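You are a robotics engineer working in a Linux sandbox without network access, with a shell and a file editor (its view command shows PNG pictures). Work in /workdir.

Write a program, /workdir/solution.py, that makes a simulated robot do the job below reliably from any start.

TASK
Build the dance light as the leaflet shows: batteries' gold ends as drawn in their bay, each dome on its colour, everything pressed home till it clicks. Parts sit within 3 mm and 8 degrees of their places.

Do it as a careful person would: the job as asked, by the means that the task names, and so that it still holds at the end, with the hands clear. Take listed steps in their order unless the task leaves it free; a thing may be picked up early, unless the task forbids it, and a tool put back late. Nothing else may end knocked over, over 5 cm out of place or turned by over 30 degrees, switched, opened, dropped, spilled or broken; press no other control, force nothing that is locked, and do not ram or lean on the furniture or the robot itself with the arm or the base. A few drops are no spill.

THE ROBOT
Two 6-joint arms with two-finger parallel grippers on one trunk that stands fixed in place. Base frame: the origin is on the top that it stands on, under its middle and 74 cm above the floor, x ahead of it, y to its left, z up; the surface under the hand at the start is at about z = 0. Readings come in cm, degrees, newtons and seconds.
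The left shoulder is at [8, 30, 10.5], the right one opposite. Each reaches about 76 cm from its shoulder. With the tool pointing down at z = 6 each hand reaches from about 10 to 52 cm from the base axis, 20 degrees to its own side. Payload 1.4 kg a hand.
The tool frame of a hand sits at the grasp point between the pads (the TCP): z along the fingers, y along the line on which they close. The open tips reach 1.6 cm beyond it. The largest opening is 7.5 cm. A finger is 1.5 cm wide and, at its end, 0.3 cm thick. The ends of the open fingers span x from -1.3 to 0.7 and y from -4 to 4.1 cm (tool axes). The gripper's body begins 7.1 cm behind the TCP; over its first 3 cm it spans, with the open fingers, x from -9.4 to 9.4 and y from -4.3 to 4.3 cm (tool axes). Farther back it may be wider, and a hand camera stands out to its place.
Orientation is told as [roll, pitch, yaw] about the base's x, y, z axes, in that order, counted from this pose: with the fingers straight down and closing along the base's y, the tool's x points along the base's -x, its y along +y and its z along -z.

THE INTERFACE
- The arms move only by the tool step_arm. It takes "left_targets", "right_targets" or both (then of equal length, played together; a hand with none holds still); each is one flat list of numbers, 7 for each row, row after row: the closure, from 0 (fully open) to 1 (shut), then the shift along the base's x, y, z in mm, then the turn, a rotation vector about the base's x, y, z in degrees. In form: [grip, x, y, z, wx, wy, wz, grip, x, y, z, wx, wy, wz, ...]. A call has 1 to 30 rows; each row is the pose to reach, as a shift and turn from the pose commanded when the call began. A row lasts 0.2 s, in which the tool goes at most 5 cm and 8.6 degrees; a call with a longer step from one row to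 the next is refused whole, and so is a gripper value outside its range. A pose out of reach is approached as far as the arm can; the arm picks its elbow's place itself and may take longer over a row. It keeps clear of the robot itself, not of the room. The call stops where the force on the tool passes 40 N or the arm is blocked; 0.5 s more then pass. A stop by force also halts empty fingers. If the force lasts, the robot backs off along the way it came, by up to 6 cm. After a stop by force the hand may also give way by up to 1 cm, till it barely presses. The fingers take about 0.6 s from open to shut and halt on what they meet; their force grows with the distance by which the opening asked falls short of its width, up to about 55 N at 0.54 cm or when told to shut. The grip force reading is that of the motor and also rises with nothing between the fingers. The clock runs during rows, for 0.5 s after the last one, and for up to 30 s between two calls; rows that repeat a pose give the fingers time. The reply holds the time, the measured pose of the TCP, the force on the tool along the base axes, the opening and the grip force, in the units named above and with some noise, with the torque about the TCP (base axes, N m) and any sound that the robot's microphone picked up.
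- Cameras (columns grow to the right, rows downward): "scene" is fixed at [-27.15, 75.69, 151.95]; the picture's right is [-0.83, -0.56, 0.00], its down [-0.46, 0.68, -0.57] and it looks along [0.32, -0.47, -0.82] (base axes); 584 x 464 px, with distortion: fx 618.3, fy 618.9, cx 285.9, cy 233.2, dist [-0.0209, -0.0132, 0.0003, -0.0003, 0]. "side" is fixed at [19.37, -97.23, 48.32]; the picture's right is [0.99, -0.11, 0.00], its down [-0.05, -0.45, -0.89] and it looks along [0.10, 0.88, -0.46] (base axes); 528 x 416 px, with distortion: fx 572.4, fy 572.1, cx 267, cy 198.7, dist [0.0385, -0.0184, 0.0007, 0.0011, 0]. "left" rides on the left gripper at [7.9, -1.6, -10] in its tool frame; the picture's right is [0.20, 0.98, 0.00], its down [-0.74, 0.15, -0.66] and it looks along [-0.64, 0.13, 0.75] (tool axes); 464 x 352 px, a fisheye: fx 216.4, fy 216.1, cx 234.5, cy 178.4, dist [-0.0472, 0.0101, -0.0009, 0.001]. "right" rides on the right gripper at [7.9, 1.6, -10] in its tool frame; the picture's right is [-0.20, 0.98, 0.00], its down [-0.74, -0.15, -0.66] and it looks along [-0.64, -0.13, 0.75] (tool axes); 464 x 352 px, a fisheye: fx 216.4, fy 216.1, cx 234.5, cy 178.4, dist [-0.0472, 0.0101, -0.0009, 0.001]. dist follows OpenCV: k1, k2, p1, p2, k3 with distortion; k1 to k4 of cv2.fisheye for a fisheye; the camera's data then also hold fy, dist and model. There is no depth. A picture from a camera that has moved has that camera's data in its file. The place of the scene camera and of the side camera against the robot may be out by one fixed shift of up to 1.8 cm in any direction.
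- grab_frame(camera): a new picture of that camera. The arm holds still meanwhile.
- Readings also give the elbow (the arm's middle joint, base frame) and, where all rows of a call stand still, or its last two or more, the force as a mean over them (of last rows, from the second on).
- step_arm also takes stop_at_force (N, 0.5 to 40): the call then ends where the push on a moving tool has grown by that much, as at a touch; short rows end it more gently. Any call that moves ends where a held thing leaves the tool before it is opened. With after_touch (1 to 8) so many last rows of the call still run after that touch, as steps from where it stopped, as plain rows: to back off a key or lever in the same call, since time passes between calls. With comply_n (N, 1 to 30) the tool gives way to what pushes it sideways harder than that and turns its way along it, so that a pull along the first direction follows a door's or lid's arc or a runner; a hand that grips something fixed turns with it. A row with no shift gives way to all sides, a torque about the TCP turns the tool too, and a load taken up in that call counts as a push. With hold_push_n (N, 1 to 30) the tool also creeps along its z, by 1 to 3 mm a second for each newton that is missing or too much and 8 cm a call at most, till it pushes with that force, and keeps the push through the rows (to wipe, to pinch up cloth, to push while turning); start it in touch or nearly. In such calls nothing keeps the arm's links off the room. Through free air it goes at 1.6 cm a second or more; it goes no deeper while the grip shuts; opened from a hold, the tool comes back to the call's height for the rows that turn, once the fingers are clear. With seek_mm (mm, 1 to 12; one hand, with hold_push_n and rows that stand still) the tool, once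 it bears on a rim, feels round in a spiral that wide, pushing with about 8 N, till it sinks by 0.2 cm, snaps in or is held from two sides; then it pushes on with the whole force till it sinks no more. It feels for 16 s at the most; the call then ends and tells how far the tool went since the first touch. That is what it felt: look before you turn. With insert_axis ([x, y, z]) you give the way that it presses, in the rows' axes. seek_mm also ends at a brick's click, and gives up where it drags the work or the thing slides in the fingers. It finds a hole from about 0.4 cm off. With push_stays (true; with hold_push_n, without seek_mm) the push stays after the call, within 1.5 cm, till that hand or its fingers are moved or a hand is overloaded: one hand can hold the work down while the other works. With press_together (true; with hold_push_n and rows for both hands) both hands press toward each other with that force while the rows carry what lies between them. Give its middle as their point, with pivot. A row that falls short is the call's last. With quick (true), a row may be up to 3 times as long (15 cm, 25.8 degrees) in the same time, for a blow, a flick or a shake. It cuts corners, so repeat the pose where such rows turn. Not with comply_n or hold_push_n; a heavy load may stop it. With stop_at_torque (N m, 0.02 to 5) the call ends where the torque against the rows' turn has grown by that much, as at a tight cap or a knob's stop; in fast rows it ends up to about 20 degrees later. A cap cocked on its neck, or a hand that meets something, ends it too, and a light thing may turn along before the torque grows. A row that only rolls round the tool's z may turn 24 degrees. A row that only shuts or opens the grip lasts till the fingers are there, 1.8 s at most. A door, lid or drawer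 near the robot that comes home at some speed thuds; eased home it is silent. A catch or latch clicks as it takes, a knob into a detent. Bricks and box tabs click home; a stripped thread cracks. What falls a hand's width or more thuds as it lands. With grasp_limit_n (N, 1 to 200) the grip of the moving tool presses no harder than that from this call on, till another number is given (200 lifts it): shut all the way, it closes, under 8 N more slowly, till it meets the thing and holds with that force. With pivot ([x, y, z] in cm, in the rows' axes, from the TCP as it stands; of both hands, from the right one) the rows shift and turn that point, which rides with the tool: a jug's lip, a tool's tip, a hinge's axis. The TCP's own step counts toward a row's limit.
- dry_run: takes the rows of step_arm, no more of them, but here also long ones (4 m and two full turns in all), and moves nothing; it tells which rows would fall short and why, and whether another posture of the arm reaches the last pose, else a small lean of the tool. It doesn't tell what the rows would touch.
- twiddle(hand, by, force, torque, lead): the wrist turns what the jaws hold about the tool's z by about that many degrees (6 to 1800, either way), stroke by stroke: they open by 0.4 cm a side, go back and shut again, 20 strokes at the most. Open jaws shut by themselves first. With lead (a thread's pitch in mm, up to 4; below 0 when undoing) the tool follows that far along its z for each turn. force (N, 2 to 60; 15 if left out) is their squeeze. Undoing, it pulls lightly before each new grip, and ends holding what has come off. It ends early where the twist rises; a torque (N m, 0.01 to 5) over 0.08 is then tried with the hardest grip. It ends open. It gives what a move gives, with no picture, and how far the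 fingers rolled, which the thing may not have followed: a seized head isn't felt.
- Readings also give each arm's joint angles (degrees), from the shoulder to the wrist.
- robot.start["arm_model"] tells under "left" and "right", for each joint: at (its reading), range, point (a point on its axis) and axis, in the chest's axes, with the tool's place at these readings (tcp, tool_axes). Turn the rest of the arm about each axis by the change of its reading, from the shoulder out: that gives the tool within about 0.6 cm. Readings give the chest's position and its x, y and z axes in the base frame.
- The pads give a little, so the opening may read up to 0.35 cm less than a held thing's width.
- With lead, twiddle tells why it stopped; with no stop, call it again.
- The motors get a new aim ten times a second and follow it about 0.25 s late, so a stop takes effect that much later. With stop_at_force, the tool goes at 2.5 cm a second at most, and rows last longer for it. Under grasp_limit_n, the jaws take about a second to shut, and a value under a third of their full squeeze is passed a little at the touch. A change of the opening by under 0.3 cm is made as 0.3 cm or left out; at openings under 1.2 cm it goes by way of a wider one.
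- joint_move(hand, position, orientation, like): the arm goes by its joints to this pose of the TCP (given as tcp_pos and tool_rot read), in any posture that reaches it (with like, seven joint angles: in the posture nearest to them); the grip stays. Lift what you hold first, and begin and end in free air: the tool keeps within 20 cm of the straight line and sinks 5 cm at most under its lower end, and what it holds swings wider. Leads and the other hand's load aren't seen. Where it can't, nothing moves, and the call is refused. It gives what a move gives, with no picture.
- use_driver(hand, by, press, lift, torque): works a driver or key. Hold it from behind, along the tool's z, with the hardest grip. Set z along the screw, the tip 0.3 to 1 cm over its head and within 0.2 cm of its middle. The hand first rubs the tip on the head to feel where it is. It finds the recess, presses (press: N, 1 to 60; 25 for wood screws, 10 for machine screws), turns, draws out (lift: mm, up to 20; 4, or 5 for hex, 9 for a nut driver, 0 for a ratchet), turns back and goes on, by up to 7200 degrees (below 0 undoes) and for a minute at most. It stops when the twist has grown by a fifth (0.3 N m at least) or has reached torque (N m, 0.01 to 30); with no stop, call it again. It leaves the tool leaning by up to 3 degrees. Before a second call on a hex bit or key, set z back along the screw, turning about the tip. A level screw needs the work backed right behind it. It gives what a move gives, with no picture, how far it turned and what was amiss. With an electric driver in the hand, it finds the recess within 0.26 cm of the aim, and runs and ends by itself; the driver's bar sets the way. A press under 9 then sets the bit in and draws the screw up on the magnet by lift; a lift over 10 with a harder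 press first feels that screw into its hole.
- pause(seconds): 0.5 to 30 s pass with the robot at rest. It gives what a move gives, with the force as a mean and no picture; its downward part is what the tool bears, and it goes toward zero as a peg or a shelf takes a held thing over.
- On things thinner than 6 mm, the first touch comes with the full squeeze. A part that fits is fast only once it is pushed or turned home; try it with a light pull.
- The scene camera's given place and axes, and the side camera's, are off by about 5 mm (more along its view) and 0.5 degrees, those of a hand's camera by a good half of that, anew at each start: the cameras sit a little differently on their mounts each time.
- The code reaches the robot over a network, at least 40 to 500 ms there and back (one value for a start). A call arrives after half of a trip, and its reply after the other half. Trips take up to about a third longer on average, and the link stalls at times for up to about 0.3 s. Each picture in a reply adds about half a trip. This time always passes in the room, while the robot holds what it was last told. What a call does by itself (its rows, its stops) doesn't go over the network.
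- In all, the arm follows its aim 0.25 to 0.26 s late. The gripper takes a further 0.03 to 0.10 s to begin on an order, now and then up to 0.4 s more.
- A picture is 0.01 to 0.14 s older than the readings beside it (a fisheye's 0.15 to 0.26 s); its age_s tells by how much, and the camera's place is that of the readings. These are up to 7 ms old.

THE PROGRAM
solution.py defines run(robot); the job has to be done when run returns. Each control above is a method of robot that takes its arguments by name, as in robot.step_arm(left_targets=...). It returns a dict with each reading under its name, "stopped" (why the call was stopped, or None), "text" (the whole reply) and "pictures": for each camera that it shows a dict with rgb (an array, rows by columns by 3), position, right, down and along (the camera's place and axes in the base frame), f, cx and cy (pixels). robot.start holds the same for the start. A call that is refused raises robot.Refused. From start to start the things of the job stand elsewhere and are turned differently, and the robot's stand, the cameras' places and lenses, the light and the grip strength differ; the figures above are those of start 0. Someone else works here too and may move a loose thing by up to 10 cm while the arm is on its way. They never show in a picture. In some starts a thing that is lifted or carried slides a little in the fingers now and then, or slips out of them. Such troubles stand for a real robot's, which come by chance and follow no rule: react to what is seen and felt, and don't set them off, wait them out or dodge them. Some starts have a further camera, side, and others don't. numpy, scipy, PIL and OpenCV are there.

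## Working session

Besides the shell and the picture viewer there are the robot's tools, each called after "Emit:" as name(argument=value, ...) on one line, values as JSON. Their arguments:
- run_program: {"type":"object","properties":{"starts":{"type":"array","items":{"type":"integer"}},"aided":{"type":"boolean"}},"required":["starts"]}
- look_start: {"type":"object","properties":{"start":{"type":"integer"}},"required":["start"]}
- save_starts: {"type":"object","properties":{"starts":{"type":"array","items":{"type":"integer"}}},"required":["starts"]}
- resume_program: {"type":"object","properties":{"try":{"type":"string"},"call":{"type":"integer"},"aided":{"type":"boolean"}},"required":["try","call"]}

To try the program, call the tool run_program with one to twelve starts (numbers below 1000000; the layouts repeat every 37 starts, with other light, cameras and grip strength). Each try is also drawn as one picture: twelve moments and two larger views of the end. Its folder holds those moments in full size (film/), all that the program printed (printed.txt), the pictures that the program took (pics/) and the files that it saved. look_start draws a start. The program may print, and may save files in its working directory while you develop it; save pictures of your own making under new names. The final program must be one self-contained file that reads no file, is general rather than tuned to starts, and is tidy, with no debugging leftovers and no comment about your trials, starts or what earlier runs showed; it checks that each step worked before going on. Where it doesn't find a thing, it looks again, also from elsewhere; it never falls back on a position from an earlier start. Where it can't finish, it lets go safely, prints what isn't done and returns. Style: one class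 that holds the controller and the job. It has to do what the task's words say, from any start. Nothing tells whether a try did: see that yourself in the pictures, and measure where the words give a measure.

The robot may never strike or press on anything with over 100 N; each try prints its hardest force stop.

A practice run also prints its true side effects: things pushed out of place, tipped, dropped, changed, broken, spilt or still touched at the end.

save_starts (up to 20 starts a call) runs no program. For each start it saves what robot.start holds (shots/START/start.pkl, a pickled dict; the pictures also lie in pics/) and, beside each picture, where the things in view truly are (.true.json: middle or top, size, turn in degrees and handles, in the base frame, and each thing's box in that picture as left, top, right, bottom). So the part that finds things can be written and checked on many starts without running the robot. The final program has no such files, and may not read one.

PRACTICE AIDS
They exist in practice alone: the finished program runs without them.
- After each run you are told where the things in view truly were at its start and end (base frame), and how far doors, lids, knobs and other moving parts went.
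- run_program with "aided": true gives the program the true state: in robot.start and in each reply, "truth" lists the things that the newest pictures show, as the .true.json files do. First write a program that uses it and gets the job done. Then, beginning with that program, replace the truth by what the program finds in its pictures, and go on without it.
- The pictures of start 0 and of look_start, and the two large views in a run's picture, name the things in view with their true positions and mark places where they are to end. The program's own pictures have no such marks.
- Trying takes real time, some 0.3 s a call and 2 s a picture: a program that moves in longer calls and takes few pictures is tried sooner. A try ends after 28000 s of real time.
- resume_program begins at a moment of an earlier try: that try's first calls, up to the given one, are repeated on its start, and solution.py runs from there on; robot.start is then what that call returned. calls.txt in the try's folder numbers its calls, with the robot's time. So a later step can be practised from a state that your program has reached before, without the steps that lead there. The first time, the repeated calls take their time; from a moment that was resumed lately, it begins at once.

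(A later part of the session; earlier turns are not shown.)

View /workdir/v/a.png

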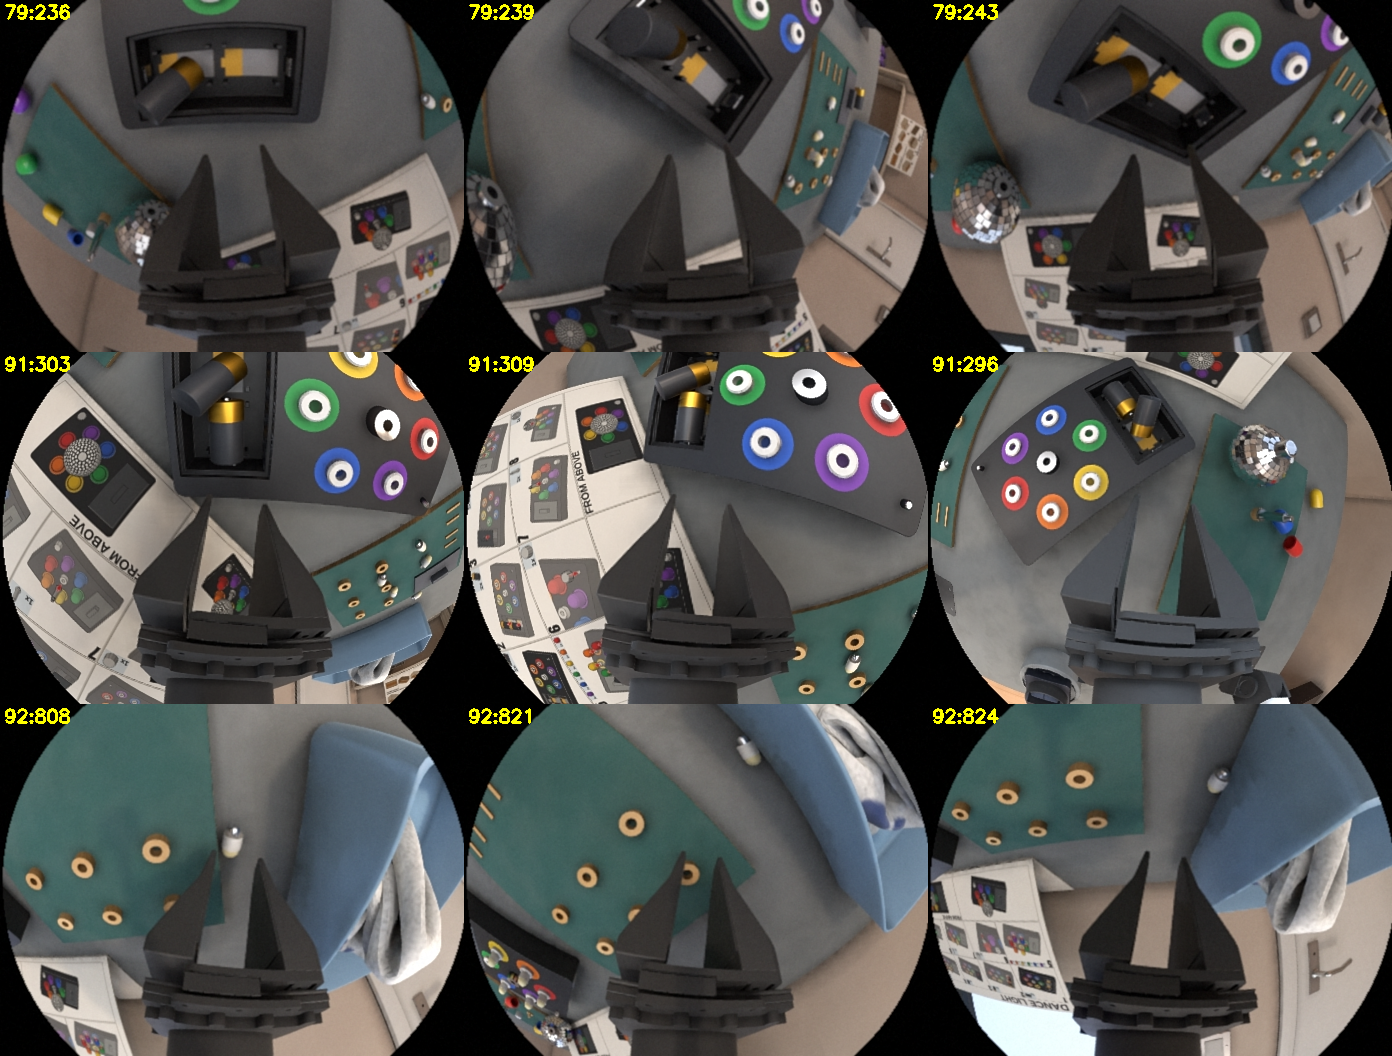

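```bash
cd /workdir; cat src/d_partvision.py
```

```text
# ---------------------------------------------------------------- seeing the parts

TINTS = np.array([[0.58, 1.0, 0.6], [0.58, -1.0, 0.6], [0.58, 0, -1.2]], np.float32)


def looks(view):
    """For each thing that a pixel may show, the pixels that look like it."""
    if not hasattr(view, 'looks'):
        rgb = balanced(view) + 1
        grey = (view.free > 0) & (np.ptp(rgb, axis=2) < 0.15 * rgb.max(2)) & (rgb.max(2) > 60)
        cast = np.median(rgb[grey], 0) if grey.any() else np.full(3, 100)
        rgb /= cast * np.clip(1, *np.array([0.9, 1.4]) * rgb[view.free > 0].mean() / cast.mean())
        hue, saturation, value = np.moveaxis(cv2.cvtColor(rgb, cv2.COLOR_RGB2HSV), -1, 0)
        around = cv2.morphologyEx(value, cv2.MORPH_OPEN, np.ones((25, 25), np.uint8))
        contrast = np.abs(value - cv2.GaussianBlur(value, (0, 0), 2)) / (value + 0.3)

        def tinted(low, high, least, most):
            return (hue > low) & (hue < high) & (saturation > least) & (saturation < most)
        masks = dict(colour_masks(view, 0.38), mat=tinted(150, 198, 0.16, 0.55), tub=tinted(198, 230, 0.16, 0.55),
                     wood=tinted(15, 55, 0.22, 0.6) & (value > 0.8), gold=tinted(25, 58, 0.45, 1),
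                     table=(saturation < 0.1) & (value > 0.5), paper=(saturation < 0.2) & (value > 1.15),
                     grey=saturation < 0.2, white=(saturation < 0.33) & (value > np.clip(1.3 * around, 0.9, 1.15)),
                     pale=np.clip(2.5 * (value - np.maximum(around, 0.75) - 0.15), 0, 1) * (saturation < 0.33),
                     glitter=np.clip(20 * contrast - 0.3, 0, 1) * (saturation < 0.5), edge=norm(edge_field(view) / 10000))
        view.looks = {name: np.uint8(mask * 255.0) for name, mask in masks.items()}
    return view.looks


def look_at(view, name, pixels):
    """From 0 to 1: how much the pixels have the named look."""
    return sample(looks(view)[name], pixels) * np.float32(1 / 255)


def edge_field(view):
    """For each pixel the doubled direction of its edge, as a vector that grows to length one with the contrast."""
    if not hasattr(view, 'edges'):
        tints = cv2.GaussianBlur(view.rgb.astype(np.float32), (0, 0), 1.0) @ TINTS
        across, down = cv2.Sobel(tints, -1, 1, 0, ksize=1), cv2.Sobel(tints, -1, 0, 1, ksize=1)
        xx, yy, xy = (across * across).sum(2), (down * down).sum(2), (across * down).sum(2)
        view.grain = np.percentile((xx + yy)[view.free > 0], 35)
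        field = np.dstack([xx - yy, 2 * xy]) / (xx + yy + 5 * view.grain + 30)[..., None]
        view.edges = np.round(field * 10000).astype(np.int16)
    return view.edges


def edge_match(view, pixels, normals):
    """From -1 to 1: how well the picture's edges run along an outline."""
    field = sample(edge_field(view), pixels) / 10000
    x, y = normals[..., 0], normals[..., 1]
    return field[..., 0] * (x * x - y * y) + field[..., 1] * 2 * x * y


def outline(view, kind, pose, spacing=0.16):
    """A part's outline in a picture: points in the part's axes, their pixels, and the outward normals there."""
    eye = frame(view.pose[:3, 3], pose[:3, 3] - view.pose[:3, 3])
    to_eye = invert(eye) @ pose
    hulls = []
    for piece in pieces(kind):
        local = apply(to_eye, piece)
        flat = (local[:, :2] / local[:, 2:] * to_eye[2, 3]).astype(np.float32)
        order = cv2.convexHull(flat, returnPoints=False)[:, 0]
        order = np.r_[order, order[0]]
        hulls.append((piece[order], flat[order]))
    points, tangents, counts, lens = [], [], [], apply(invert(pose), view.pose[:3, 3])
    for index, (corners, flat) in enumerate(hulls):
        run = np.r_[0, np.cumsum(norm(np.diff(flat, axis=0)) + 1e-6)]
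        marks = np.linspace(0, run[-1], int(np.clip(run[-1] / spacing, 8, 70 if kind == 'ball' else 110)), endpoint=False) + 0.03
        side = np.minimum(np.searchsorted(run, marks) - 1, len(run) - 2)
        share = ((marks - run[side]) / np.diff(run)[side])[:, None]
        spots, keep = flat[side] + share * np.diff(flat, axis=0)[side], np.ones(len(marks), bool)
        for other, (_, rim) in enumerate(hulls[:3] if kind == 'ball' else hulls):
            if kind == 'ball' and index > 2:  # the flat ends of its stub and its socket show against the ball too
                keep &= lens[2] / corners[0, 2] > 1.8
            elif other != index and kind != 'cover':
                along = unit(np.diff(rim, axis=0))
                away = spots[:, None] - rim[:-1]
                keep &= (away[..., 0] * along[:, 1] - away[..., 1] * along[:, 0]).max(1) > 0.06
        step = np.diff(corners, axis=0)[side]
        counts.append(len(marks))
        points.append((corners[side] + share * step)[keep])
        tangents.append(unit(step)[keep])
    bright = (np.arange(sum(map(len, points))) < len(points[0])) & (kind == 'bulb')
    points, tangents = np.vstack(points), np.vstack(tangents)
    if kind == 'bulb' and lens[2] < 0:  # its underside is dark metal, so the white ends at the near rim
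        mirror = np.eye(3) - 2 * np.outer(*[unit(lens * [1, 1, 0])] * 2)
        under = bright & (points[:, 2] < 1e-6)
        points[under], tangents[under] = points[under] @ mirror, tangents[under] @ mirror
    pixels = project(view, apply(pose, points))
    normals = unit(project(view, apply(pose, points + 0.01 * tangents)) - pixels)[:, ::-1] * [1, -1]
    seen = is_free(view, pixels)
    bright &= view.plain and eye[2, 2] < -0.5
    return Record(points=points[seen], pixels=pixels[seen], normals=normals[seen], bright=bright[seen],
                  share=seen.mean(), length=counts[0] * seen.mean())


def matches(views, kind, pose, shifts):
    """How well a part explains the edges in the pictures, at each of some small shifts from a pose."""
    total, weight = np.zeros(len(shifts)), 0.05
    for view in views:
        rim = outline(view, kind, pose)
        if len(rim.points):
            middle = middle_of(kind, pose)
            pixels = rim.pixels + (project(view, middle + shifts) - project(view, middle))[:, None]
            fit = edge_match(view, pixels, rim.normals)
            if rim.bright.any():
                inner, outer = (sample(view.rgb, pixels + k * rim.normals)[..., 0] + 15.0 for k in (-1.3, 1.3))
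                fit = np.where(rim.bright, np.minimum(fit, np.tanh(4 * np.log(inner / outer))), fit)
            total += rim.share * (fit - 0.3).sum(1) / rim.length
            weight += rim.share
    return 0.3 * weight / (weight + 0.1) + total / weight


def match(views, kind, pose):
    return matches(views, kind, pose, np.zeros((1, 3)))[0]


def scan(views, part, poses, reach, step, normal=Z, caution=0.04):
    """The poses, each shifted across the normal by up to reach to where it fits best; the best first."""
    steps = step * np.arange(-(reach // step), reach // step + 1)
    shifts = apply(frame(np.zeros(3), normal), np.stack(combinations(steps, steps, [0]), 1))
    found = []
    for pose in poses:
        fit = matches(views, part.kind, pose, shifts) - caution * norm(shifts) / reach
        pose = shift(shifts[fit.argmax()]) @ pose
        found.append((fit.max() + looks_right(views, part, pose), pose))
    return [pose for _, pose in sorted(found, key=lambda item: -item[0])]


def colour_steps(view, rim, reach):
    """Where across an outline the colour changes most, and by how much against the picture's grain."""
    steps = np.arange(-reach - 1, reach + 1.01, 0.25)
    line = rim.pixels[:, None] + steps[:, None] * rim.normals[:, None]
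    sideways = rim.normals[:, None, ::-1] * [1, -1]
    profile = sum(sample(view.rgb, line + k * sideways).astype(np.float32) for k in (-1, 0, 1)) @ TINTS / 3
    change = gaussian_filter1d(profile, 3, axis=1, order=1, mode='nearest')
    change = 8 * norm(change) * ~(rim.bright[:, None] & (change[..., 0] > 0))
    edge_field(view)
    change /= np.sqrt(view.grain + 6)
    favour = np.log(change + 0.1) - 0.35 * (steps / reach) ** 2
    peaks = (change[:, 4:-4] >= change[:, 3:-5]) & (change[:, 4:-4] >= change[:, 5:-3])
    peak = np.where(peaks, favour[:, 4:-4], -9).argmax(1) + 4
    before, top, after = (change[np.arange(len(peak)), peak + k] for k in (-1, 0, 1))
    offsets = steps[peak] + 0.25 * np.clip((before - after) / (2 * (before - 2 * top + after) - 1e-9), -1, 1)
    return offsets, top * peaks.any(1)


def refine(views, kind, pose, axes, spread, reaches=(0.3, 0.15, 0.1)):
    """Fits a part's outline to the pictures. It may shift and turn along the given axes by about the given spread."""
    change, rest = np.zeros(6), invert(axes) @ pose
    for search in reaches:
        pose = axes @ twist(change) @ rest
        nudged = np.array([axes @ twist(change + 1e-3 * e) @ rest for e in np.eye(6)])
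        normal, right = np.diag(1 / np.square(spread)), -change / np.square(spread)
        for view in views:
            rim = outline(view, kind, pose)
            if len(rim.points) < 6:
                continue
            reach = max(1.5, round(2 * search * view.focal[0] / norm(pose[:3, 3] - view.pose[:3, 3])) / 2)
            offsets, strength = colour_steps(view, rim, reach)
            slope = 1e3 * ((project(view, apply(nudged, rim.points)) - rim.pixels) * rim.normals).sum(-1).T
            slope = np.c_[slope, np.ones(len(slope))]
            weight = np.clip(strength / 3 - 0.6, 0, 1) / np.where((kind == 'ball') & (norm(rim.points) < 4), 1.1, 0.6) ** 2
            leeway = np.r_[0.07, 0.07, 0.07, 0.3, 0.3, 0.3, 0.3]
            step = np.zeros(7)
            for _ in range(3):
                trust = weight / (1 + ((offsets - slope @ step) / (0.3 * reach)) ** 2)
                mine, pull = slope.T @ (slope * trust[:, None]), slope.T @ (trust * offsets)
                step = np.linalg.solve(mine + np.diag(1 / np.r_[0.3, 0.3, 0.3, 10, 10, 10, 0.3] ** 2), pull)
            soften = np.linalg.inv(np.eye(7) + mine * leeway ** 2)
            normal, right = normal + (soften @ mine)[:6, :6], right + (soften @ pull)[:6]
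        change = change + np.linalg.solve(normal, right)
    return axes @ twist(change) @ rest


def swatch(views, pose, radius, height):
    """The mean colour of a band round a part."""
    total, weight = np.full(3, 1e-3), 1e-5
    for view in views:
        eye = apply(invert(pose), view.pose[:3, 3])
        angle = np.radians(heading(eye) + np.array([-30, 0, 30]))
        pixels = project(view, apply(pose, np.c_[radius * np.cos(angle), radius * np.sin(angle), np.full(3, height)]))
        shares = is_free(view, pixels) * (1.01 - unit(eye)[2] ** 2)
        total, weight = total + shares @ sample(view.rgb, pixels), weight + shares.sum()
    return total / weight


def warmth(colour):
    return ((colour[0] + colour[1]) / 2 - colour[2]) / (colour.max() + 10)


def hole_below(views, pose):
    """Above zero if the lower end of the knob shows a dark hole and the upper end none."""
    total = 0
    for view in views:
        facing = unit(view.pose[:3, 3] - pose[:3, 3]) @ pose[:3, 2]
        face = np.vstack([circle(radius, 1.8 * (facing > 0), 8) for radius in (0.15, 0.7)])
        pixels = project(view, apply(pose, face))
        if is_free(view, pixels).all():
            middle, rim = sample(view.rgb, pixels).reshape(2, -1).mean(1) + 10
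            total -= facing * (0.88 - middle / rim)
    return total


def looks_right(views, part, pose):
    """A mark, about zero if all is well, for how the part's colours and its two ends suit the pose."""
    wrong, count = 0, 1e-3
    for view in views:
        across = KINDS[part.kind].width * unit(np.cross(pose[:3, 2], view.pose[:3, 3] - pose[:3, 3]))
        for look, height in KINDS[part.kind].coat:
            pixels = project(view, apply(pose, height * Z) + np.outer([-0.25, 0, 0.25], across))
            free = is_free(view, pixels)
            wrong, count = wrong + free @ (1 - look_at(view, look or part.colour, pixels)), count + free.sum()
    mark = -0.6 * wrong / count
    if part.kind == 'bulb':
        mark += 0.15 * np.tanh(12 * (warmth(swatch(views, pose, 0.6, 1.5)) - warmth(swatch(views, pose, 0.7, 0.5))))
    if part.kind == 'knob':
        mark += 0.15 * np.tanh(5 * hole_below(views, pose) - 10 * max(abs(warmth(swatch(views, pose, 1.0, 0.9))) - 0.06, 0))
    return mark


def merit_of(views, part, pose):
    return match(views, part.kind, pose) + looks_right(views, part, pose)


def globe_marks(view, centres):
    """How well the ball's globe suits a picture at each of the centres."""
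    ring = apply(frame(np.zeros(3), centres[0] - view.pose[:3, 3]), circle(1, 0, 60))
    inner, rim, outer = (project(view, centres[:, None] + radius * ring) for radius in (3.3, 3.97, 4.6))
    marks = edge_match(view, rim, unit(outer - inner)) + (look_at(view, 'glitter', inner) - look_at(view, 'glitter', outer)) / 2
    return (marks * is_free(view, rim)).mean(1)


def stub_marks(view, centre, ways):
    """How well the ball's stub suits a picture if it points each of the ways from the globe's centre."""
    eye = unit(view.pose[:3, 3] - centre)
    height, side = combinations((4.3, 4.7, 5.1, 5.5), (-0.95, -0.45, 0, 0.45, 0.95))
    offsets = height[:, None] * ways[:, None] + side[:, None] * unit(np.cross(ways, eye))[:, None]
    pixels = project(view, centre + offsets)
    beside = norm(np.cross(unit(centre + offsets - view.pose[:3, 3]), centre - view.pose[:3, 3])) > 4.1
    weight = np.where(beside, 1, 0.3 * (offsets @ eye > 0)) * is_free(view, pixels) * np.where(abs(side) > 0.9, 1, 0.5)
    marks = edge_match(view, pixels, unit(pixels[:, -1:] - pixels[:, -5:-4])) - 0.2
    return (weight * marks).mean(1) * norm(np.cross(ways, eye))


def end_marks(view, centre, ways):
    """How well the smooth end of the stub, or the dark hole of the socket, suits a picture if the stub points each way."""
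    facing = ways @ unit(view.pose[:3, 3] - centre)
    across = unit(np.cross(ways, (0.6, 0.8, 0.01)))
    ring = circle(1, 0, 14)[:, :2] @ np.stack([across, np.cross(ways, across)], 1)
    ends = centre + ways * np.where(facing > 0, 5.85, -4.25)[:, None]
    middle, face, rim = (project(view, ends[:, None] + radius * ring) for radius in (0.2, 0.65, 0.93))
    inner, outer = (sample(view.rgb, pixels).mean(2) + 15.0 for pixels in (middle, face))
    plain = 0.5 - 4 * np.abs(np.log(outer * np.roll(outer, 7, 1) / inner.mean(1)[:, None] ** 2)).mean(1)
    holed = 0.5 * np.tanh(2 * np.log(outer.min(1) / inner.max(1)))
    marks = edge_match(view, rim, unit(rim - middle)).mean(1) - 0.2 + np.where(facing > 0, np.maximum(plain, -0.5), holed)
    return 0.4 * np.maximum(marks, 0) * np.clip(3 * abs(facing) - 1, 0, 1) * is_free(view, rim).mean(1)


def locate_ball(views, place, levels, reach):
    """As locate, for the ball, which may rest at any tilt: first its globe, then its stub."""
    def find_globe(heights):
        centres = np.stack(combinations(*(place[:2, None] + reach * steps), np.unique(levels[:, None] + heights)), 1)
        marks = np.mean([globe_marks(view, centres) for view in views], 0)
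        return centres[marks.argmax()], marks.max()
    steps, count, stands = np.arange(-1, 1.01, 0.1), np.arange(5000), KINDS['ball'].stands
    ways = (turn(2, 137.508 * count) @ turn(1, np.degrees(np.arccos(1 - 1.7 * count / len(count)))))[:, :3, 2]
    centre, marks = find_globe([BALL_LYING, max(stands)])[0], 0
    for view in views:
        nudges = apply(frame(np.zeros(3), centre - view.pose[:3, 3]), np.stack(combinations(steps, steps, [0]), 1))
        seen = centre + nudges[(globe_marks(view, centre + nudges) - 0.1 * norm(nudges) ** 2).argmax()]
        marks = marks + stub_marks(view, seen, ways) + end_marks(view, seen, ways)
    way = ways[marks.argmax()]
    upright = angle_between(way, Z) < 10
    centre, fit = find_globe(stands if upright else [BALL_LYING])
    return frame(centre, Z if upright else way), fit, marks.max() - marks[angle_between(ways, way) > 25].max()


def locate(views, part, place, levels, reach, step, tips=(0,)):
    """Finds how a part rests on one of the levels near a place.

    Gives the pose, how well it fits, and by how much that is better than with the part turned quite otherwise.
    """
    kind, rivals = part.kind, []
    if kind == 'ball':
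        return locate_ball(views, place, levels, reach)
    poses = (shift(*place[:2], levels)[:, None] @ resting_poses(kind, step, tips)).reshape(-1, 4, 4)
    for pose in scan(views, part, poses, reach, max(0.12, reach / 15)):
        if len(rivals) < 4 and all(angle_between(pose[:3, 2], other[:3, 2]) + 60 * abs(pose[2, 3] - other[2, 3]) > 40
                                   for other in rivals):
            rivals.append(pose)
    poses = [refine(views, kind, pose, shift(middle_of(kind, pose)), [0.2, 0.2, 0.1, 0.5, 0.5, 10], (0.2, 0.15, 0.1))
             for pose in rivals]
    merits = np.array([merit_of(views, part, pose) for pose in poses])
    pose = poses[merits.argmax()]
    others = angle_between(np.array(poses)[:, :3, 2], pose[:3, 2]) > 50
    return pose, merits.max(), merits.max() - merits[others].max(initial=0)


def locate_closely(views, part, levels):
    """As locate, near where the part is thought to be; it may also lean on something."""
    kind, place = part.kind, middle_of(part.kind, part.pose)
    pose, fit, lead = locate(views, part, place, levels, 1.2, 15)
    if fit < KINDS[kind].least + 0.1:
        place = middle_of(kind, locate(views, part, place, levels, 2.6, 20)[0])
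        pose, fit, lead = max((pose, fit, lead), locate(views, part, place, levels, 1.0, 15), key=lambda found: found[1])
    if kind == 'ball':
        pose = refine(views, kind, pose, shift(pose[:3, 3]), [0.2, 0.2, 0.06] + 3 * [0.5 if pose[2, 2] > 0.99 else 4])
        return pose, min(fit, match(views, kind, pose) + 0.2), lead
    if kind == 'bulb' and len(levels) == 1 and fit > KINDS[kind].least:
        return pose, fit, lead
    if fit < 0.7 and kind in ('bulb', 'dome', 'battery'):
        pose, fit, lead = max((pose, fit, lead), locate(views, part, place, levels, 1.2, 20, (-24, 24)),
                              key=lambda found: found[1] - 0.06 * (found[0] is not pose))
    leaning = refine(views, kind, pose, shift(middle_of(kind, pose)), [0.3, 0.3, 0.3, 12, 12, 12], (0.3, 0.2, 0.15, 0.1))
    gain = merit_of(views, part, leaning) - fit
    return (leaning, fit + gain, lead) if gain > 0.06 else (pose, fit, lead)
```

```bash
cd /workdir; cat src/b_shapes.py; cat t89.py; cat mk.py | head -80
```

```text
# ---------------------------------------------------------------- shapes

def box(pose, half, corner=0.0, padding=0.0):
    """A solid block; with rounded upright corners it can be a cylinder, and with padding all round a ball."""
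    return Record(pose=pose, half=np.asarray(half, float), corner=corner, padding=padding)


def cylinder(pose, radius, bottom, top):
    return box(pose @ shift(0, 0, (bottom + top) / 2), (radius, radius, (top - bottom) / 2), radius)


def distance(solid, points):
    """How far points lie outside a solid."""
    local = np.abs((points - solid.pose[:3, 3]) @ solid.pose[:3, :3]) - solid.half
    x, y, z = local[..., 0] + solid.corner, local[..., 1] + solid.corner, local[..., 2]
    flat = np.hypot(np.maximum(x, 0), np.maximum(y, 0)) + np.minimum(np.maximum(x, y), 0) - solid.corner
    return np.hypot(np.maximum(flat, 0), np.maximum(z, 0)) + np.minimum(np.maximum(flat, z), 0) - solid.padding


def clearance(points, radii, solids, enough=3.0):
    """For each body, made of balls (bodies x balls x 3), the gap to the solids, as far as it is not enough anyway."""
    gap = np.full(len(points), enough)
    bunches = np.minimum(np.arange(0, len(radii), 8) + np.arange(8)[:, None], len(radii) - 1)
    points, radii = np.ascontiguousarray(points.T[:, bunches]), radii[bunches]
    low, high = (points - radii[..., None]).min(1), (points + radii[..., None]).max(1)
    lowest, highest = low.min((1, 2), initial=999) - enough, high.max((1, 2), initial=-999) + enough
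    for solid in solids:
        middle, reach = solid.pose[:3, 3], np.abs(solid.pose[:3, :3]) @ solid.half + solid.padding
        if np.all((lowest < middle + reach) & (highest > middle - reach)):
            apart = np.maximum(low - (middle + reach)[:, None, None], (middle - reach)[:, None, None] - high).max(0)
            bunch, body = np.nonzero(apart < gap)
            np.minimum.at(gap, body, (distance(solid, points[:, :, bunch, body].T) - radii.T[bunch]).min(1))
    return gap


def hidden(view, points, solids, margin=0.12):
    """Which points have a solid between them and the camera."""
    ray = unit(view.pose[:3, 3] - points)
    steps = points[:, None] + ray[:, None] * np.r_[0.3:3:0.3, 3:12:0.6][:, None]
    result = np.zeros(len(points), bool)
    for solid in solids:
        result |= distance(solid, steps).min(1) < margin
    return result


# A finger in the tool's axes: z, its two edges in x, its thickness, and how far its sloping edge bumps into things.
FINGER = np.array([[1.6, -0.45, 0.45, 0.3, -0.75], [1.0, -0.8, 0.5, 0.45, -1.0], [0.4, -1.15, 0.6, 0.6, -1.3],
                   [-0.3, -1.65, 0.65, 0.75, -2.0], [-1.0, -2.2, 0.7, 0.95, -2.7], [-1.6, -2.65, 0.7, 1.1, -3.3],
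                   [-2.4, -3.3, 0.75, 1.3, -4.1], [-3.4, -4.2, 0.8, 1.7, -5.5], [-4.3, -5.0, 0.8, 2.0, -7.0],
                   [-5.2, -6.45, 0.8, 2.4, -9.4], [-7.0, -9.6, 0.8, 3.3, -9.6]])
FINGER_TIP, PAD, OPENING = 1.6, 1.5, 7.5
TABLE = box(shift(0, 0, -50), (200, 200, 50))
UPPER_ARM_SOLID = box(shift(-1.3, 0, 13), (5.4, 3.7, 17), 3.5)
TRUNK = cylinder(shift(-1, 0, 0), 5.5, 0, 40)
ROBOT_FEET = [cylinder(shift(-1, 0, 0), 7, 0, 40)]
ROBOT_FEET += [foot for y in (30, -30) for foot in (box(shift(6, y, 0), (4.2, 10.8, 6.2)), cylinder(shift(6, y, 0), 6.1, 0, 14.3))]


def finger_points(width, sign):
    """The corners of a finger as it is seen."""
    return np.array([(x, sign * y, z) for z, low, high, thickness, _ in FINGER
                     for x in (low, high) for y in (width / 2, width / 2 + thickness)])


@lru_cache(99)
def hand_balls(side, width, stroke=0.0, spacing=9.0):
    """The gripper and its camera as balls (x, y, z, radius) in the tool's axes.

    The fingers shut by a stroke. On their sloping edges the balls are at most a spacing apart.
    """
    inner, finger = (width - stroke) / 2, []
    rows = [np.linspace(a, b, 1 + int(norm((b - a)[[0, 4]]) / spacing), endpoint=False) for a, b in zip(FINGER, FINGER[1:])]
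    for z, _, _, thickness, edge in np.vstack(rows + [FINGER[-1]]):
        finger += [(edge, y, z) for y in np.linspace(inner, width / 2 + thickness, 2 + int((stroke / 2 + thickness) / spacing))]
    for z, _, _, thickness, edge in FINGER:
        finger += [(x, width / 2 + thickness, z) for x in np.linspace(PAD / 2, edge, 1 + int(-edge / 1.9), endpoint=False)]
        finger.append((PAD / 2, inner, z))
    fingers = [(x, sign * y, z, np.interp(z, (-3, 0), (0.2, 0))) for sign in (1, -1) for x, y, z in finger]
    rack = [(x, y, -8.7, 1.6) for x in (-8.2, -5.5, -2.8, -0.3) for y in (-2.8, 0, 2.8)]
    motor = [(-TCP[0], 0, z, 3.1) for z in (-12, -15, -18, -21)]
    camera = [(8.4, -1.7 * side, -10.5, 2.1), (5, -1.0 * side, -11.7, 1.2), (2, -0.5 * side, -11.7, 1.2)]
    return np.vstack([fingers, rack, motor, camera])


def arm_solids(side, q):
    frames = links(side, q)
    return [box(frames[6] @ shift(0, 0, -10), (10.5, 7, 12)), box(frames[2] @ shift(14, 0, 4), (18, 4, 6)),
            box(frames[1] @ UPPER_ARM_SOLID.pose, UPPER_ARM_SOLID.half, UPPER_ARM_SOLID.corner)]


def arm_balls(side, q):
    """The forearm and the wrist as balls: their middles for each posture, and their radii."""
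    frames = links(side, q)
    forearm = apply(frames[2], [(x, 0, FOREARM[1]) for x in (4, 9, 14, 19, FOREARM[0])])
    wrist = apply(frames[4], [(0, 0, 0), (0, 0, 3.5), (0, 0, 7)])
    return np.concatenate([forearm, wrist], -2), np.full(8, 3.5)


# ---------------------------------------------------------------- the kit

HUES = {'red': (345, 8), 'orange': (12, 32), 'yellow': (38, 62), 'green': (105, 152), 'blue': (205, 240),
        'purple': (262, 300)}
TOP, HUB, DISC_RADIUS = 4.0, np.array([2.8, 0, 4.0]), 1.9
SOCKETS = HUB + circle(5.2, 0, 6)
SHAFT, BAY = np.array([10.3, -5.6, TOP]), np.array([-8.15, 0, 0.8])
BATTERY_SEATS = (2.53, -2.53)
MAT = 0.8
KIT_SIZE = np.array([12, 7.5, TOP])


def kit_solids(kit):
    """The bare base, with its open bay."""
    walls = [((3.35, 0), (8.65, 7.5)), ((-11.55, 0), (0.45, 7.5)), ((-8.2, 6.45), (3, 1.05)), ((-8.2, -6.45), (3, 1.05))]
    solids = [box(kit @ shift(*middle, TOP / 2), (*half, TOP / 2)) for middle, half in walls]
    solids += [cylinder(kit @ shift(socket), 1.08, 0, 0.6) for socket in SOCKETS]
    return solids + [cylinder(kit @ shift(HUB), 1.15, 0, 1.2), cylinder(kit @ shift(SHAFT), 0.3, 0, 1.0)]


def arc(radius, middle, tall, first, last, count):
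    angle = np.radians(np.linspace(first, last, count))
    return list(zip(radius * np.cos(angle), middle + tall * np.sin(angle)))


# What is known of each kind of part:
#   pieces  the profiles (radius, height) of its convex pieces
#   blocks  the cylinders (radius, bottom, top) that enclose it
#   coat    how it looks at some heights; None stands for its own colour
#   least   how well it has to fit the pictures to count as found
#   middle  the height of its middle, width its thickness there
#   stands  its own heights when it is found upright, below zero if on its head
#   foot    the height at which it may be stood on the table, if at all
#   grip    where to hold it: the width there, the heights, and the hand's least and most lean
#   nose    the height of the end that has to find the hole
#   clear   how high over its seat it is clear of the base, rim how high it stays if it misses its hole
#   catch   how far off it still finds its hole
KINDS = {
    'battery': Record(pieces=[[(1.3, -2.5), (1.3, 2.2)], [(0.35, 2.2), (0.35, 2.5)]], blocks=[(1.3, -2.5, 2.5)],
                      coat=[('gold', 1.2), ('gold', 1.7), ('grey', -0.4), ('grey', -1.6)], least=0.4,
                      middle=0.0, width=2.6, stands=[2.5], foot=None, grip=(2.6, (0,), 60, 120),
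                      nose=0, clear=3.2, rim=1.2, catch=0.25),
    'cover': Record(coat=[('grey', 0.3)], least=0.42, middle=0.3, width=1.2, stands=[], foot=None,
                    grip=(1.2, (1.1,), 0, 40), nose=0, clear=0.4, rim=0.4, catch=0.2),
    'bulb': Record(pieces=[[(0.7, 0)] + arc(0.7, 1.2, 0.7, 0, 90, 6), [(0.27, -0.6), (0.27, 0)]],
                   blocks=[(0.3, -0.6, 0), (0.7, 0, 1.8)], coat=[('white', 0.35), ('white', 0.9), ('white', 1.4)], least=0.42,
                   middle=0.9, width=1.4, stands=[0.75], foot=0.6, grip=(1.4, (0.95, 1.1), 0, 110),
                   nose=-0.6, clear=0.65, rim=0.5, catch=0.12),
    'dome': Record(pieces=[[(1.4, 0)] + arc(1.4, 2.1, 1.3, 0, 90, 7)], blocks=[(1.4, 0, 2.7), (1.05, 2.7, 3.4)],
                   coat=[(None, 0.8), (None, 1.7), (None, 2.6)], least=0.5,
                   middle=1.6, width=2.8, stands=[0, -3.4], foot=0, grip=(2.8, (1.6,), 0, 110),
                   nose=0, clear=2.6, rim=0.6, catch=0.14),
    'knob': Record(pieces=[[(1.0, 0), (1.0, 1.8)]], blocks=[(1.0, 0, 1.8)], coat=[('white', 0.6), ('white', 1.3)], least=0.56,
                   middle=0.9, width=2.0, stands=[0, -1.8], foot=0, grip=(2.0, (1.1,), 0, 110),
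                   nose=0, clear=1.0, rim=0.95, catch=0.12),
    'spindle': Record(pieces=[[(0.6, 0.3), (0.6, 5.1)], [(0.9, 0), (0.9, 0.3)], [(0.38, 5.1), (0.38, 6.35)],
                              [(0.38, -1.2), (0.38, 0)]], blocks=[(0.95, -1.2, 6.35)], coat=[], least=0.4,
                      middle=2.6, width=1.2, stands=[1.2], foot=None, grip=(1.2, (2.0, 3.0), 0, 110),
                      nose=-1.2, clear=1.2, rim=1.2, catch=0.1),
    'ball': Record(pieces=[arc(3.97, 0, 3.97, -90, 90, 19), [(0.95, 3.8), (0.95, 5.85)], [(0.9, -4.25), (0.9, -3.8)],
                           [(0.95, 5.85)], [(0.9, -4.25)], [(0.42, -4.25)]],
                   blocks=[(1.0, -4.25, 5.9)], coat=[], least=0.36,
                   middle=0.0, width=7.9, stands=[4.53, 4.25], foot=4.25, grip=(1.95, (5.0, 5.25), 0, 105),
                   nose=-4.25, clear=1.3, rim=1.2, catch=0.12),
}
BALL_LYING = 3.78  # the height of its middle where the ball lies on its globe
NIP, NIP_WIDTH = 1.25, 7.2  # the globe is too big for the fingers, but their tips can nip it short of its middle
WANTED = {'battery': 2, 'bulb': 6}
PLATE, FIN = np.array([3.2, 5.7, 0.15]), np.array([0.5, 1.8, 0.75])


def alike(parts, sort):
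    """The parts of the same kind and colour."""
    return [part for part in parts if (part.kind, part.colour) == (sort.kind, sort.colour)]


def part_solids(kind, pose):
    if kind == 'cover':
        return [box(pose @ shift(0, 0, PLATE[2]), PLATE), box(pose @ shift(0, 0, 2 * PLATE[2] + FIN[2]), FIN)]
    globe = [box(pose, (0, 0, 0), 0, KINDS[kind].width / 2)] * (kind == 'ball')
    return globe + [cylinder(pose, *block) for block in KINDS[kind].blocks]


@lru_cache(None)
def pieces(kind, count=28):
    """Points on each convex piece of a part, in its own axes."""
    if kind == 'cover':
        corners = np.stack(combinations(*[(-1, 1)] * 3), 1)
        return [(corners + Z)[corners[:, 2] > 0] * PLATE, (corners + Z) * FIN + 2 * PLATE * Z]
    return [np.vstack([circle(*point, count) for point in profile]) for profile in KINDS[kind].pieces]


def skin(kind, count):
    """Points all over a part, in its own axes."""
    if kind == 'cover':
        return np.stack(combinations(PLATE[0] * np.linspace(-1, 1, 3), PLATE[1] * np.linspace(-1, 1, 5), [0]), 1)
    return np.vstack(pieces(kind, count))


@lru_cache(None)
def grips(kind):
    """The ways to hold a part: the tool's poses in the part's axes and their merit.

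    Only the first grip is firm enough to press the part home. The others serve to get it out of an awkward place.
    """
    def grip(holds, merit, heights, width, room, firm=False, play=(-0.42, 0.12)):
        return Record(holds=holds, merit=merit + np.zeros(len(holds)), heights=heights + np.zeros(len(holds)), firm=firm,
                      width=width, opening=min(width + room, OPENING), play=play)

    def across(lean, depth, height):
        return turn(2, 90 * (kind == 'cover')) @ shift(0, 0, height) @ turn(1, lean) @ DOWN @ shift(0, 0, depth - FINGER_TIP)
    width, heights, least, most = KINDS[kind].grip
    leans = np.arange(-120, 121, 5 if kind in ('bulb', 'dome') else 10)
    lean, depth, height = combinations(leans[(abs(leans) >= least) & (abs(leans) <= most)], (0.3, 0.45, 0.7), heights)
    holds, merit = across(lean, depth, height), 6 * (depth - 0.3) - 3 * (height - heights[0]) * (kind != 'spindle')
    if kind == 'ball':
        room = norm(apply(holds, hand_balls(1, width)[:, :3])).min(1) - KINDS[kind].width / 2
        merit += 12 * np.minimum(room - 0.25, 0) - 99 * (room < -0.1)
    found = [grip(holds, merit, height, width, 2.6 if kind in ('ball', 'cover') else 1.4, firm=True)]
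    found[0].leans = lean
    if kind == 'ball':
        lean, roll = combinations(np.arange(0, 181, 15), np.arange(0, 360, 20))
        holds = turn(1, lean) @ turn(2, roll) @ DOWN @ shift(0, 0, -FINGER_TIP - NIP)
        holds = holds[distance(part_solids(kind, np.eye(4))[1], apply(holds, hand_balls(1, OPENING)[:, :3])).min(1) > 1]
        found.append(grip(holds, -6, 0, NIP_WIDTH, 1, play=(-1.3, 0.28)))
    elif kind != 'cover':
        lean, depth = combinations(np.arange(-165, 181, 15), (0.15, 0.35))
        found.append(grip(across(lean, depth, KINDS[kind].middle), 6 * depth - 6, KINDS[kind].middle, width, 0.7))
    if kind in ('battery', 'bulb', 'dome', 'knob'):  # end to end, for a part that lies along something
        low, high = np.sort(skin(kind, 8)[:, 2])[[0, -1]]
        holds = shift(0, 0, (low + high) / 2) @ turn(0, [90, -90]) @ shift(0, 0, 0.28 * width - FINGER_TIP)
        found.append(grip(holds, -5, (low + high) / 2, high - low, 0.9))
    return found


def resting_poses(kind, step, tips=(0,)):
    """The ways in which a part stands and lies on a level plane, with its middle over the origin, or is tipped there."""
    if kind == 'cover':
        return turn(2, np.arange(0, 180, step / 2))
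    tilt, height = {'ball': (119, BALL_LYING), 'spindle': (93.5, 0.75)}.get(kind, (90, KINDS[kind].width / 2))
    yaw, tip = combinations(np.arange(0, 360, step), tips)
    height += abs(tip) / 150 * (kind != 'ball')
    lying = turn(2, yaw) @ shift(0, 0, height) @ turn(1, tilt + tip) @ shift(0, 0, -KINDS[kind].middle)
    stands = np.array(KINDS[kind].stands)
    return np.concatenate([shift(0, 0, abs(stands)) @ turn(1, 180 * (stands < 0)), lying])


def spins(kind, step=12):
    """The turns about its axis that leave a part as it was."""
    return turn(2, np.arange(0, 360, 180 if kind == 'cover' else step))


def middle_of(kind, pose):
    return apply(pose, KINDS[kind].middle * Z)


def nearest_twin(kind, pose, other):
    """The pose, turned about its axis as far as the part allows, to be most like the other."""
    if kind == 'cover':
        return max(pose @ spins(kind), key=lambda twin: twin[:3, 0] @ other[:3, 0])
    return frame(pose[:3, 3], pose[:3, 2], other[:3, 0])
"""plan from a snapshot: t89.py RUN N kind"""
from dev import *
import glob
def snap(run,n):
    d=DanceLight.__new__(DanceLight); d.squeeze=SQUEEZE; vars(d).update(pickle.load(open(glob.glob(f'/workdir/runs/{run}*')[0]+f'/snap{n}.pkl','rb'))); return d
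if __name__=='__main__':
    d=snap(sys.argv[1],sys.argv[2]); steps=d.steps_left()[0]; step,part=d.easiest(steps); part.seat=step.seat
    print(part.kind,part.pose[:3,3],part.pose[:3,2],{k:round(float(v[1].max()),1) for k,v in d.ends(part,part.pose,d.arms).items()})
    p=d.plan(part,d.arms); print(p.arm.name,p.score,p.grip.width,p.take[:3,2],p.take[:3,1],p.rest)
"""solution.py = core + dev harness, self-contained. usage: mk.py [only kinds comma] """
import sys,re
exec(open('/workdir/build.py').read())
core=open('/workdir/core.py').read(); dev=open('/workdir/dev.py').read()
dev=dev[dev.index('np.set_printoptions'):dev.index('def stream')].replace('core.print=s.say',"globals()['print']=s.say")
dev=re.sub(r'(?<![\w.\'])print\(','builtins.print(',dev)
extra=sys.argv[1] if len(sys.argv)>1 else 'pass'
open('/workdir/solution.py','w').write(core[:core.index('def run(robot)')]+'import builtins,pickle,time,traceback\n'+dev+f'def run(robot):\n    d=Dev(robot); {extra}\n    d.build()\n')
```

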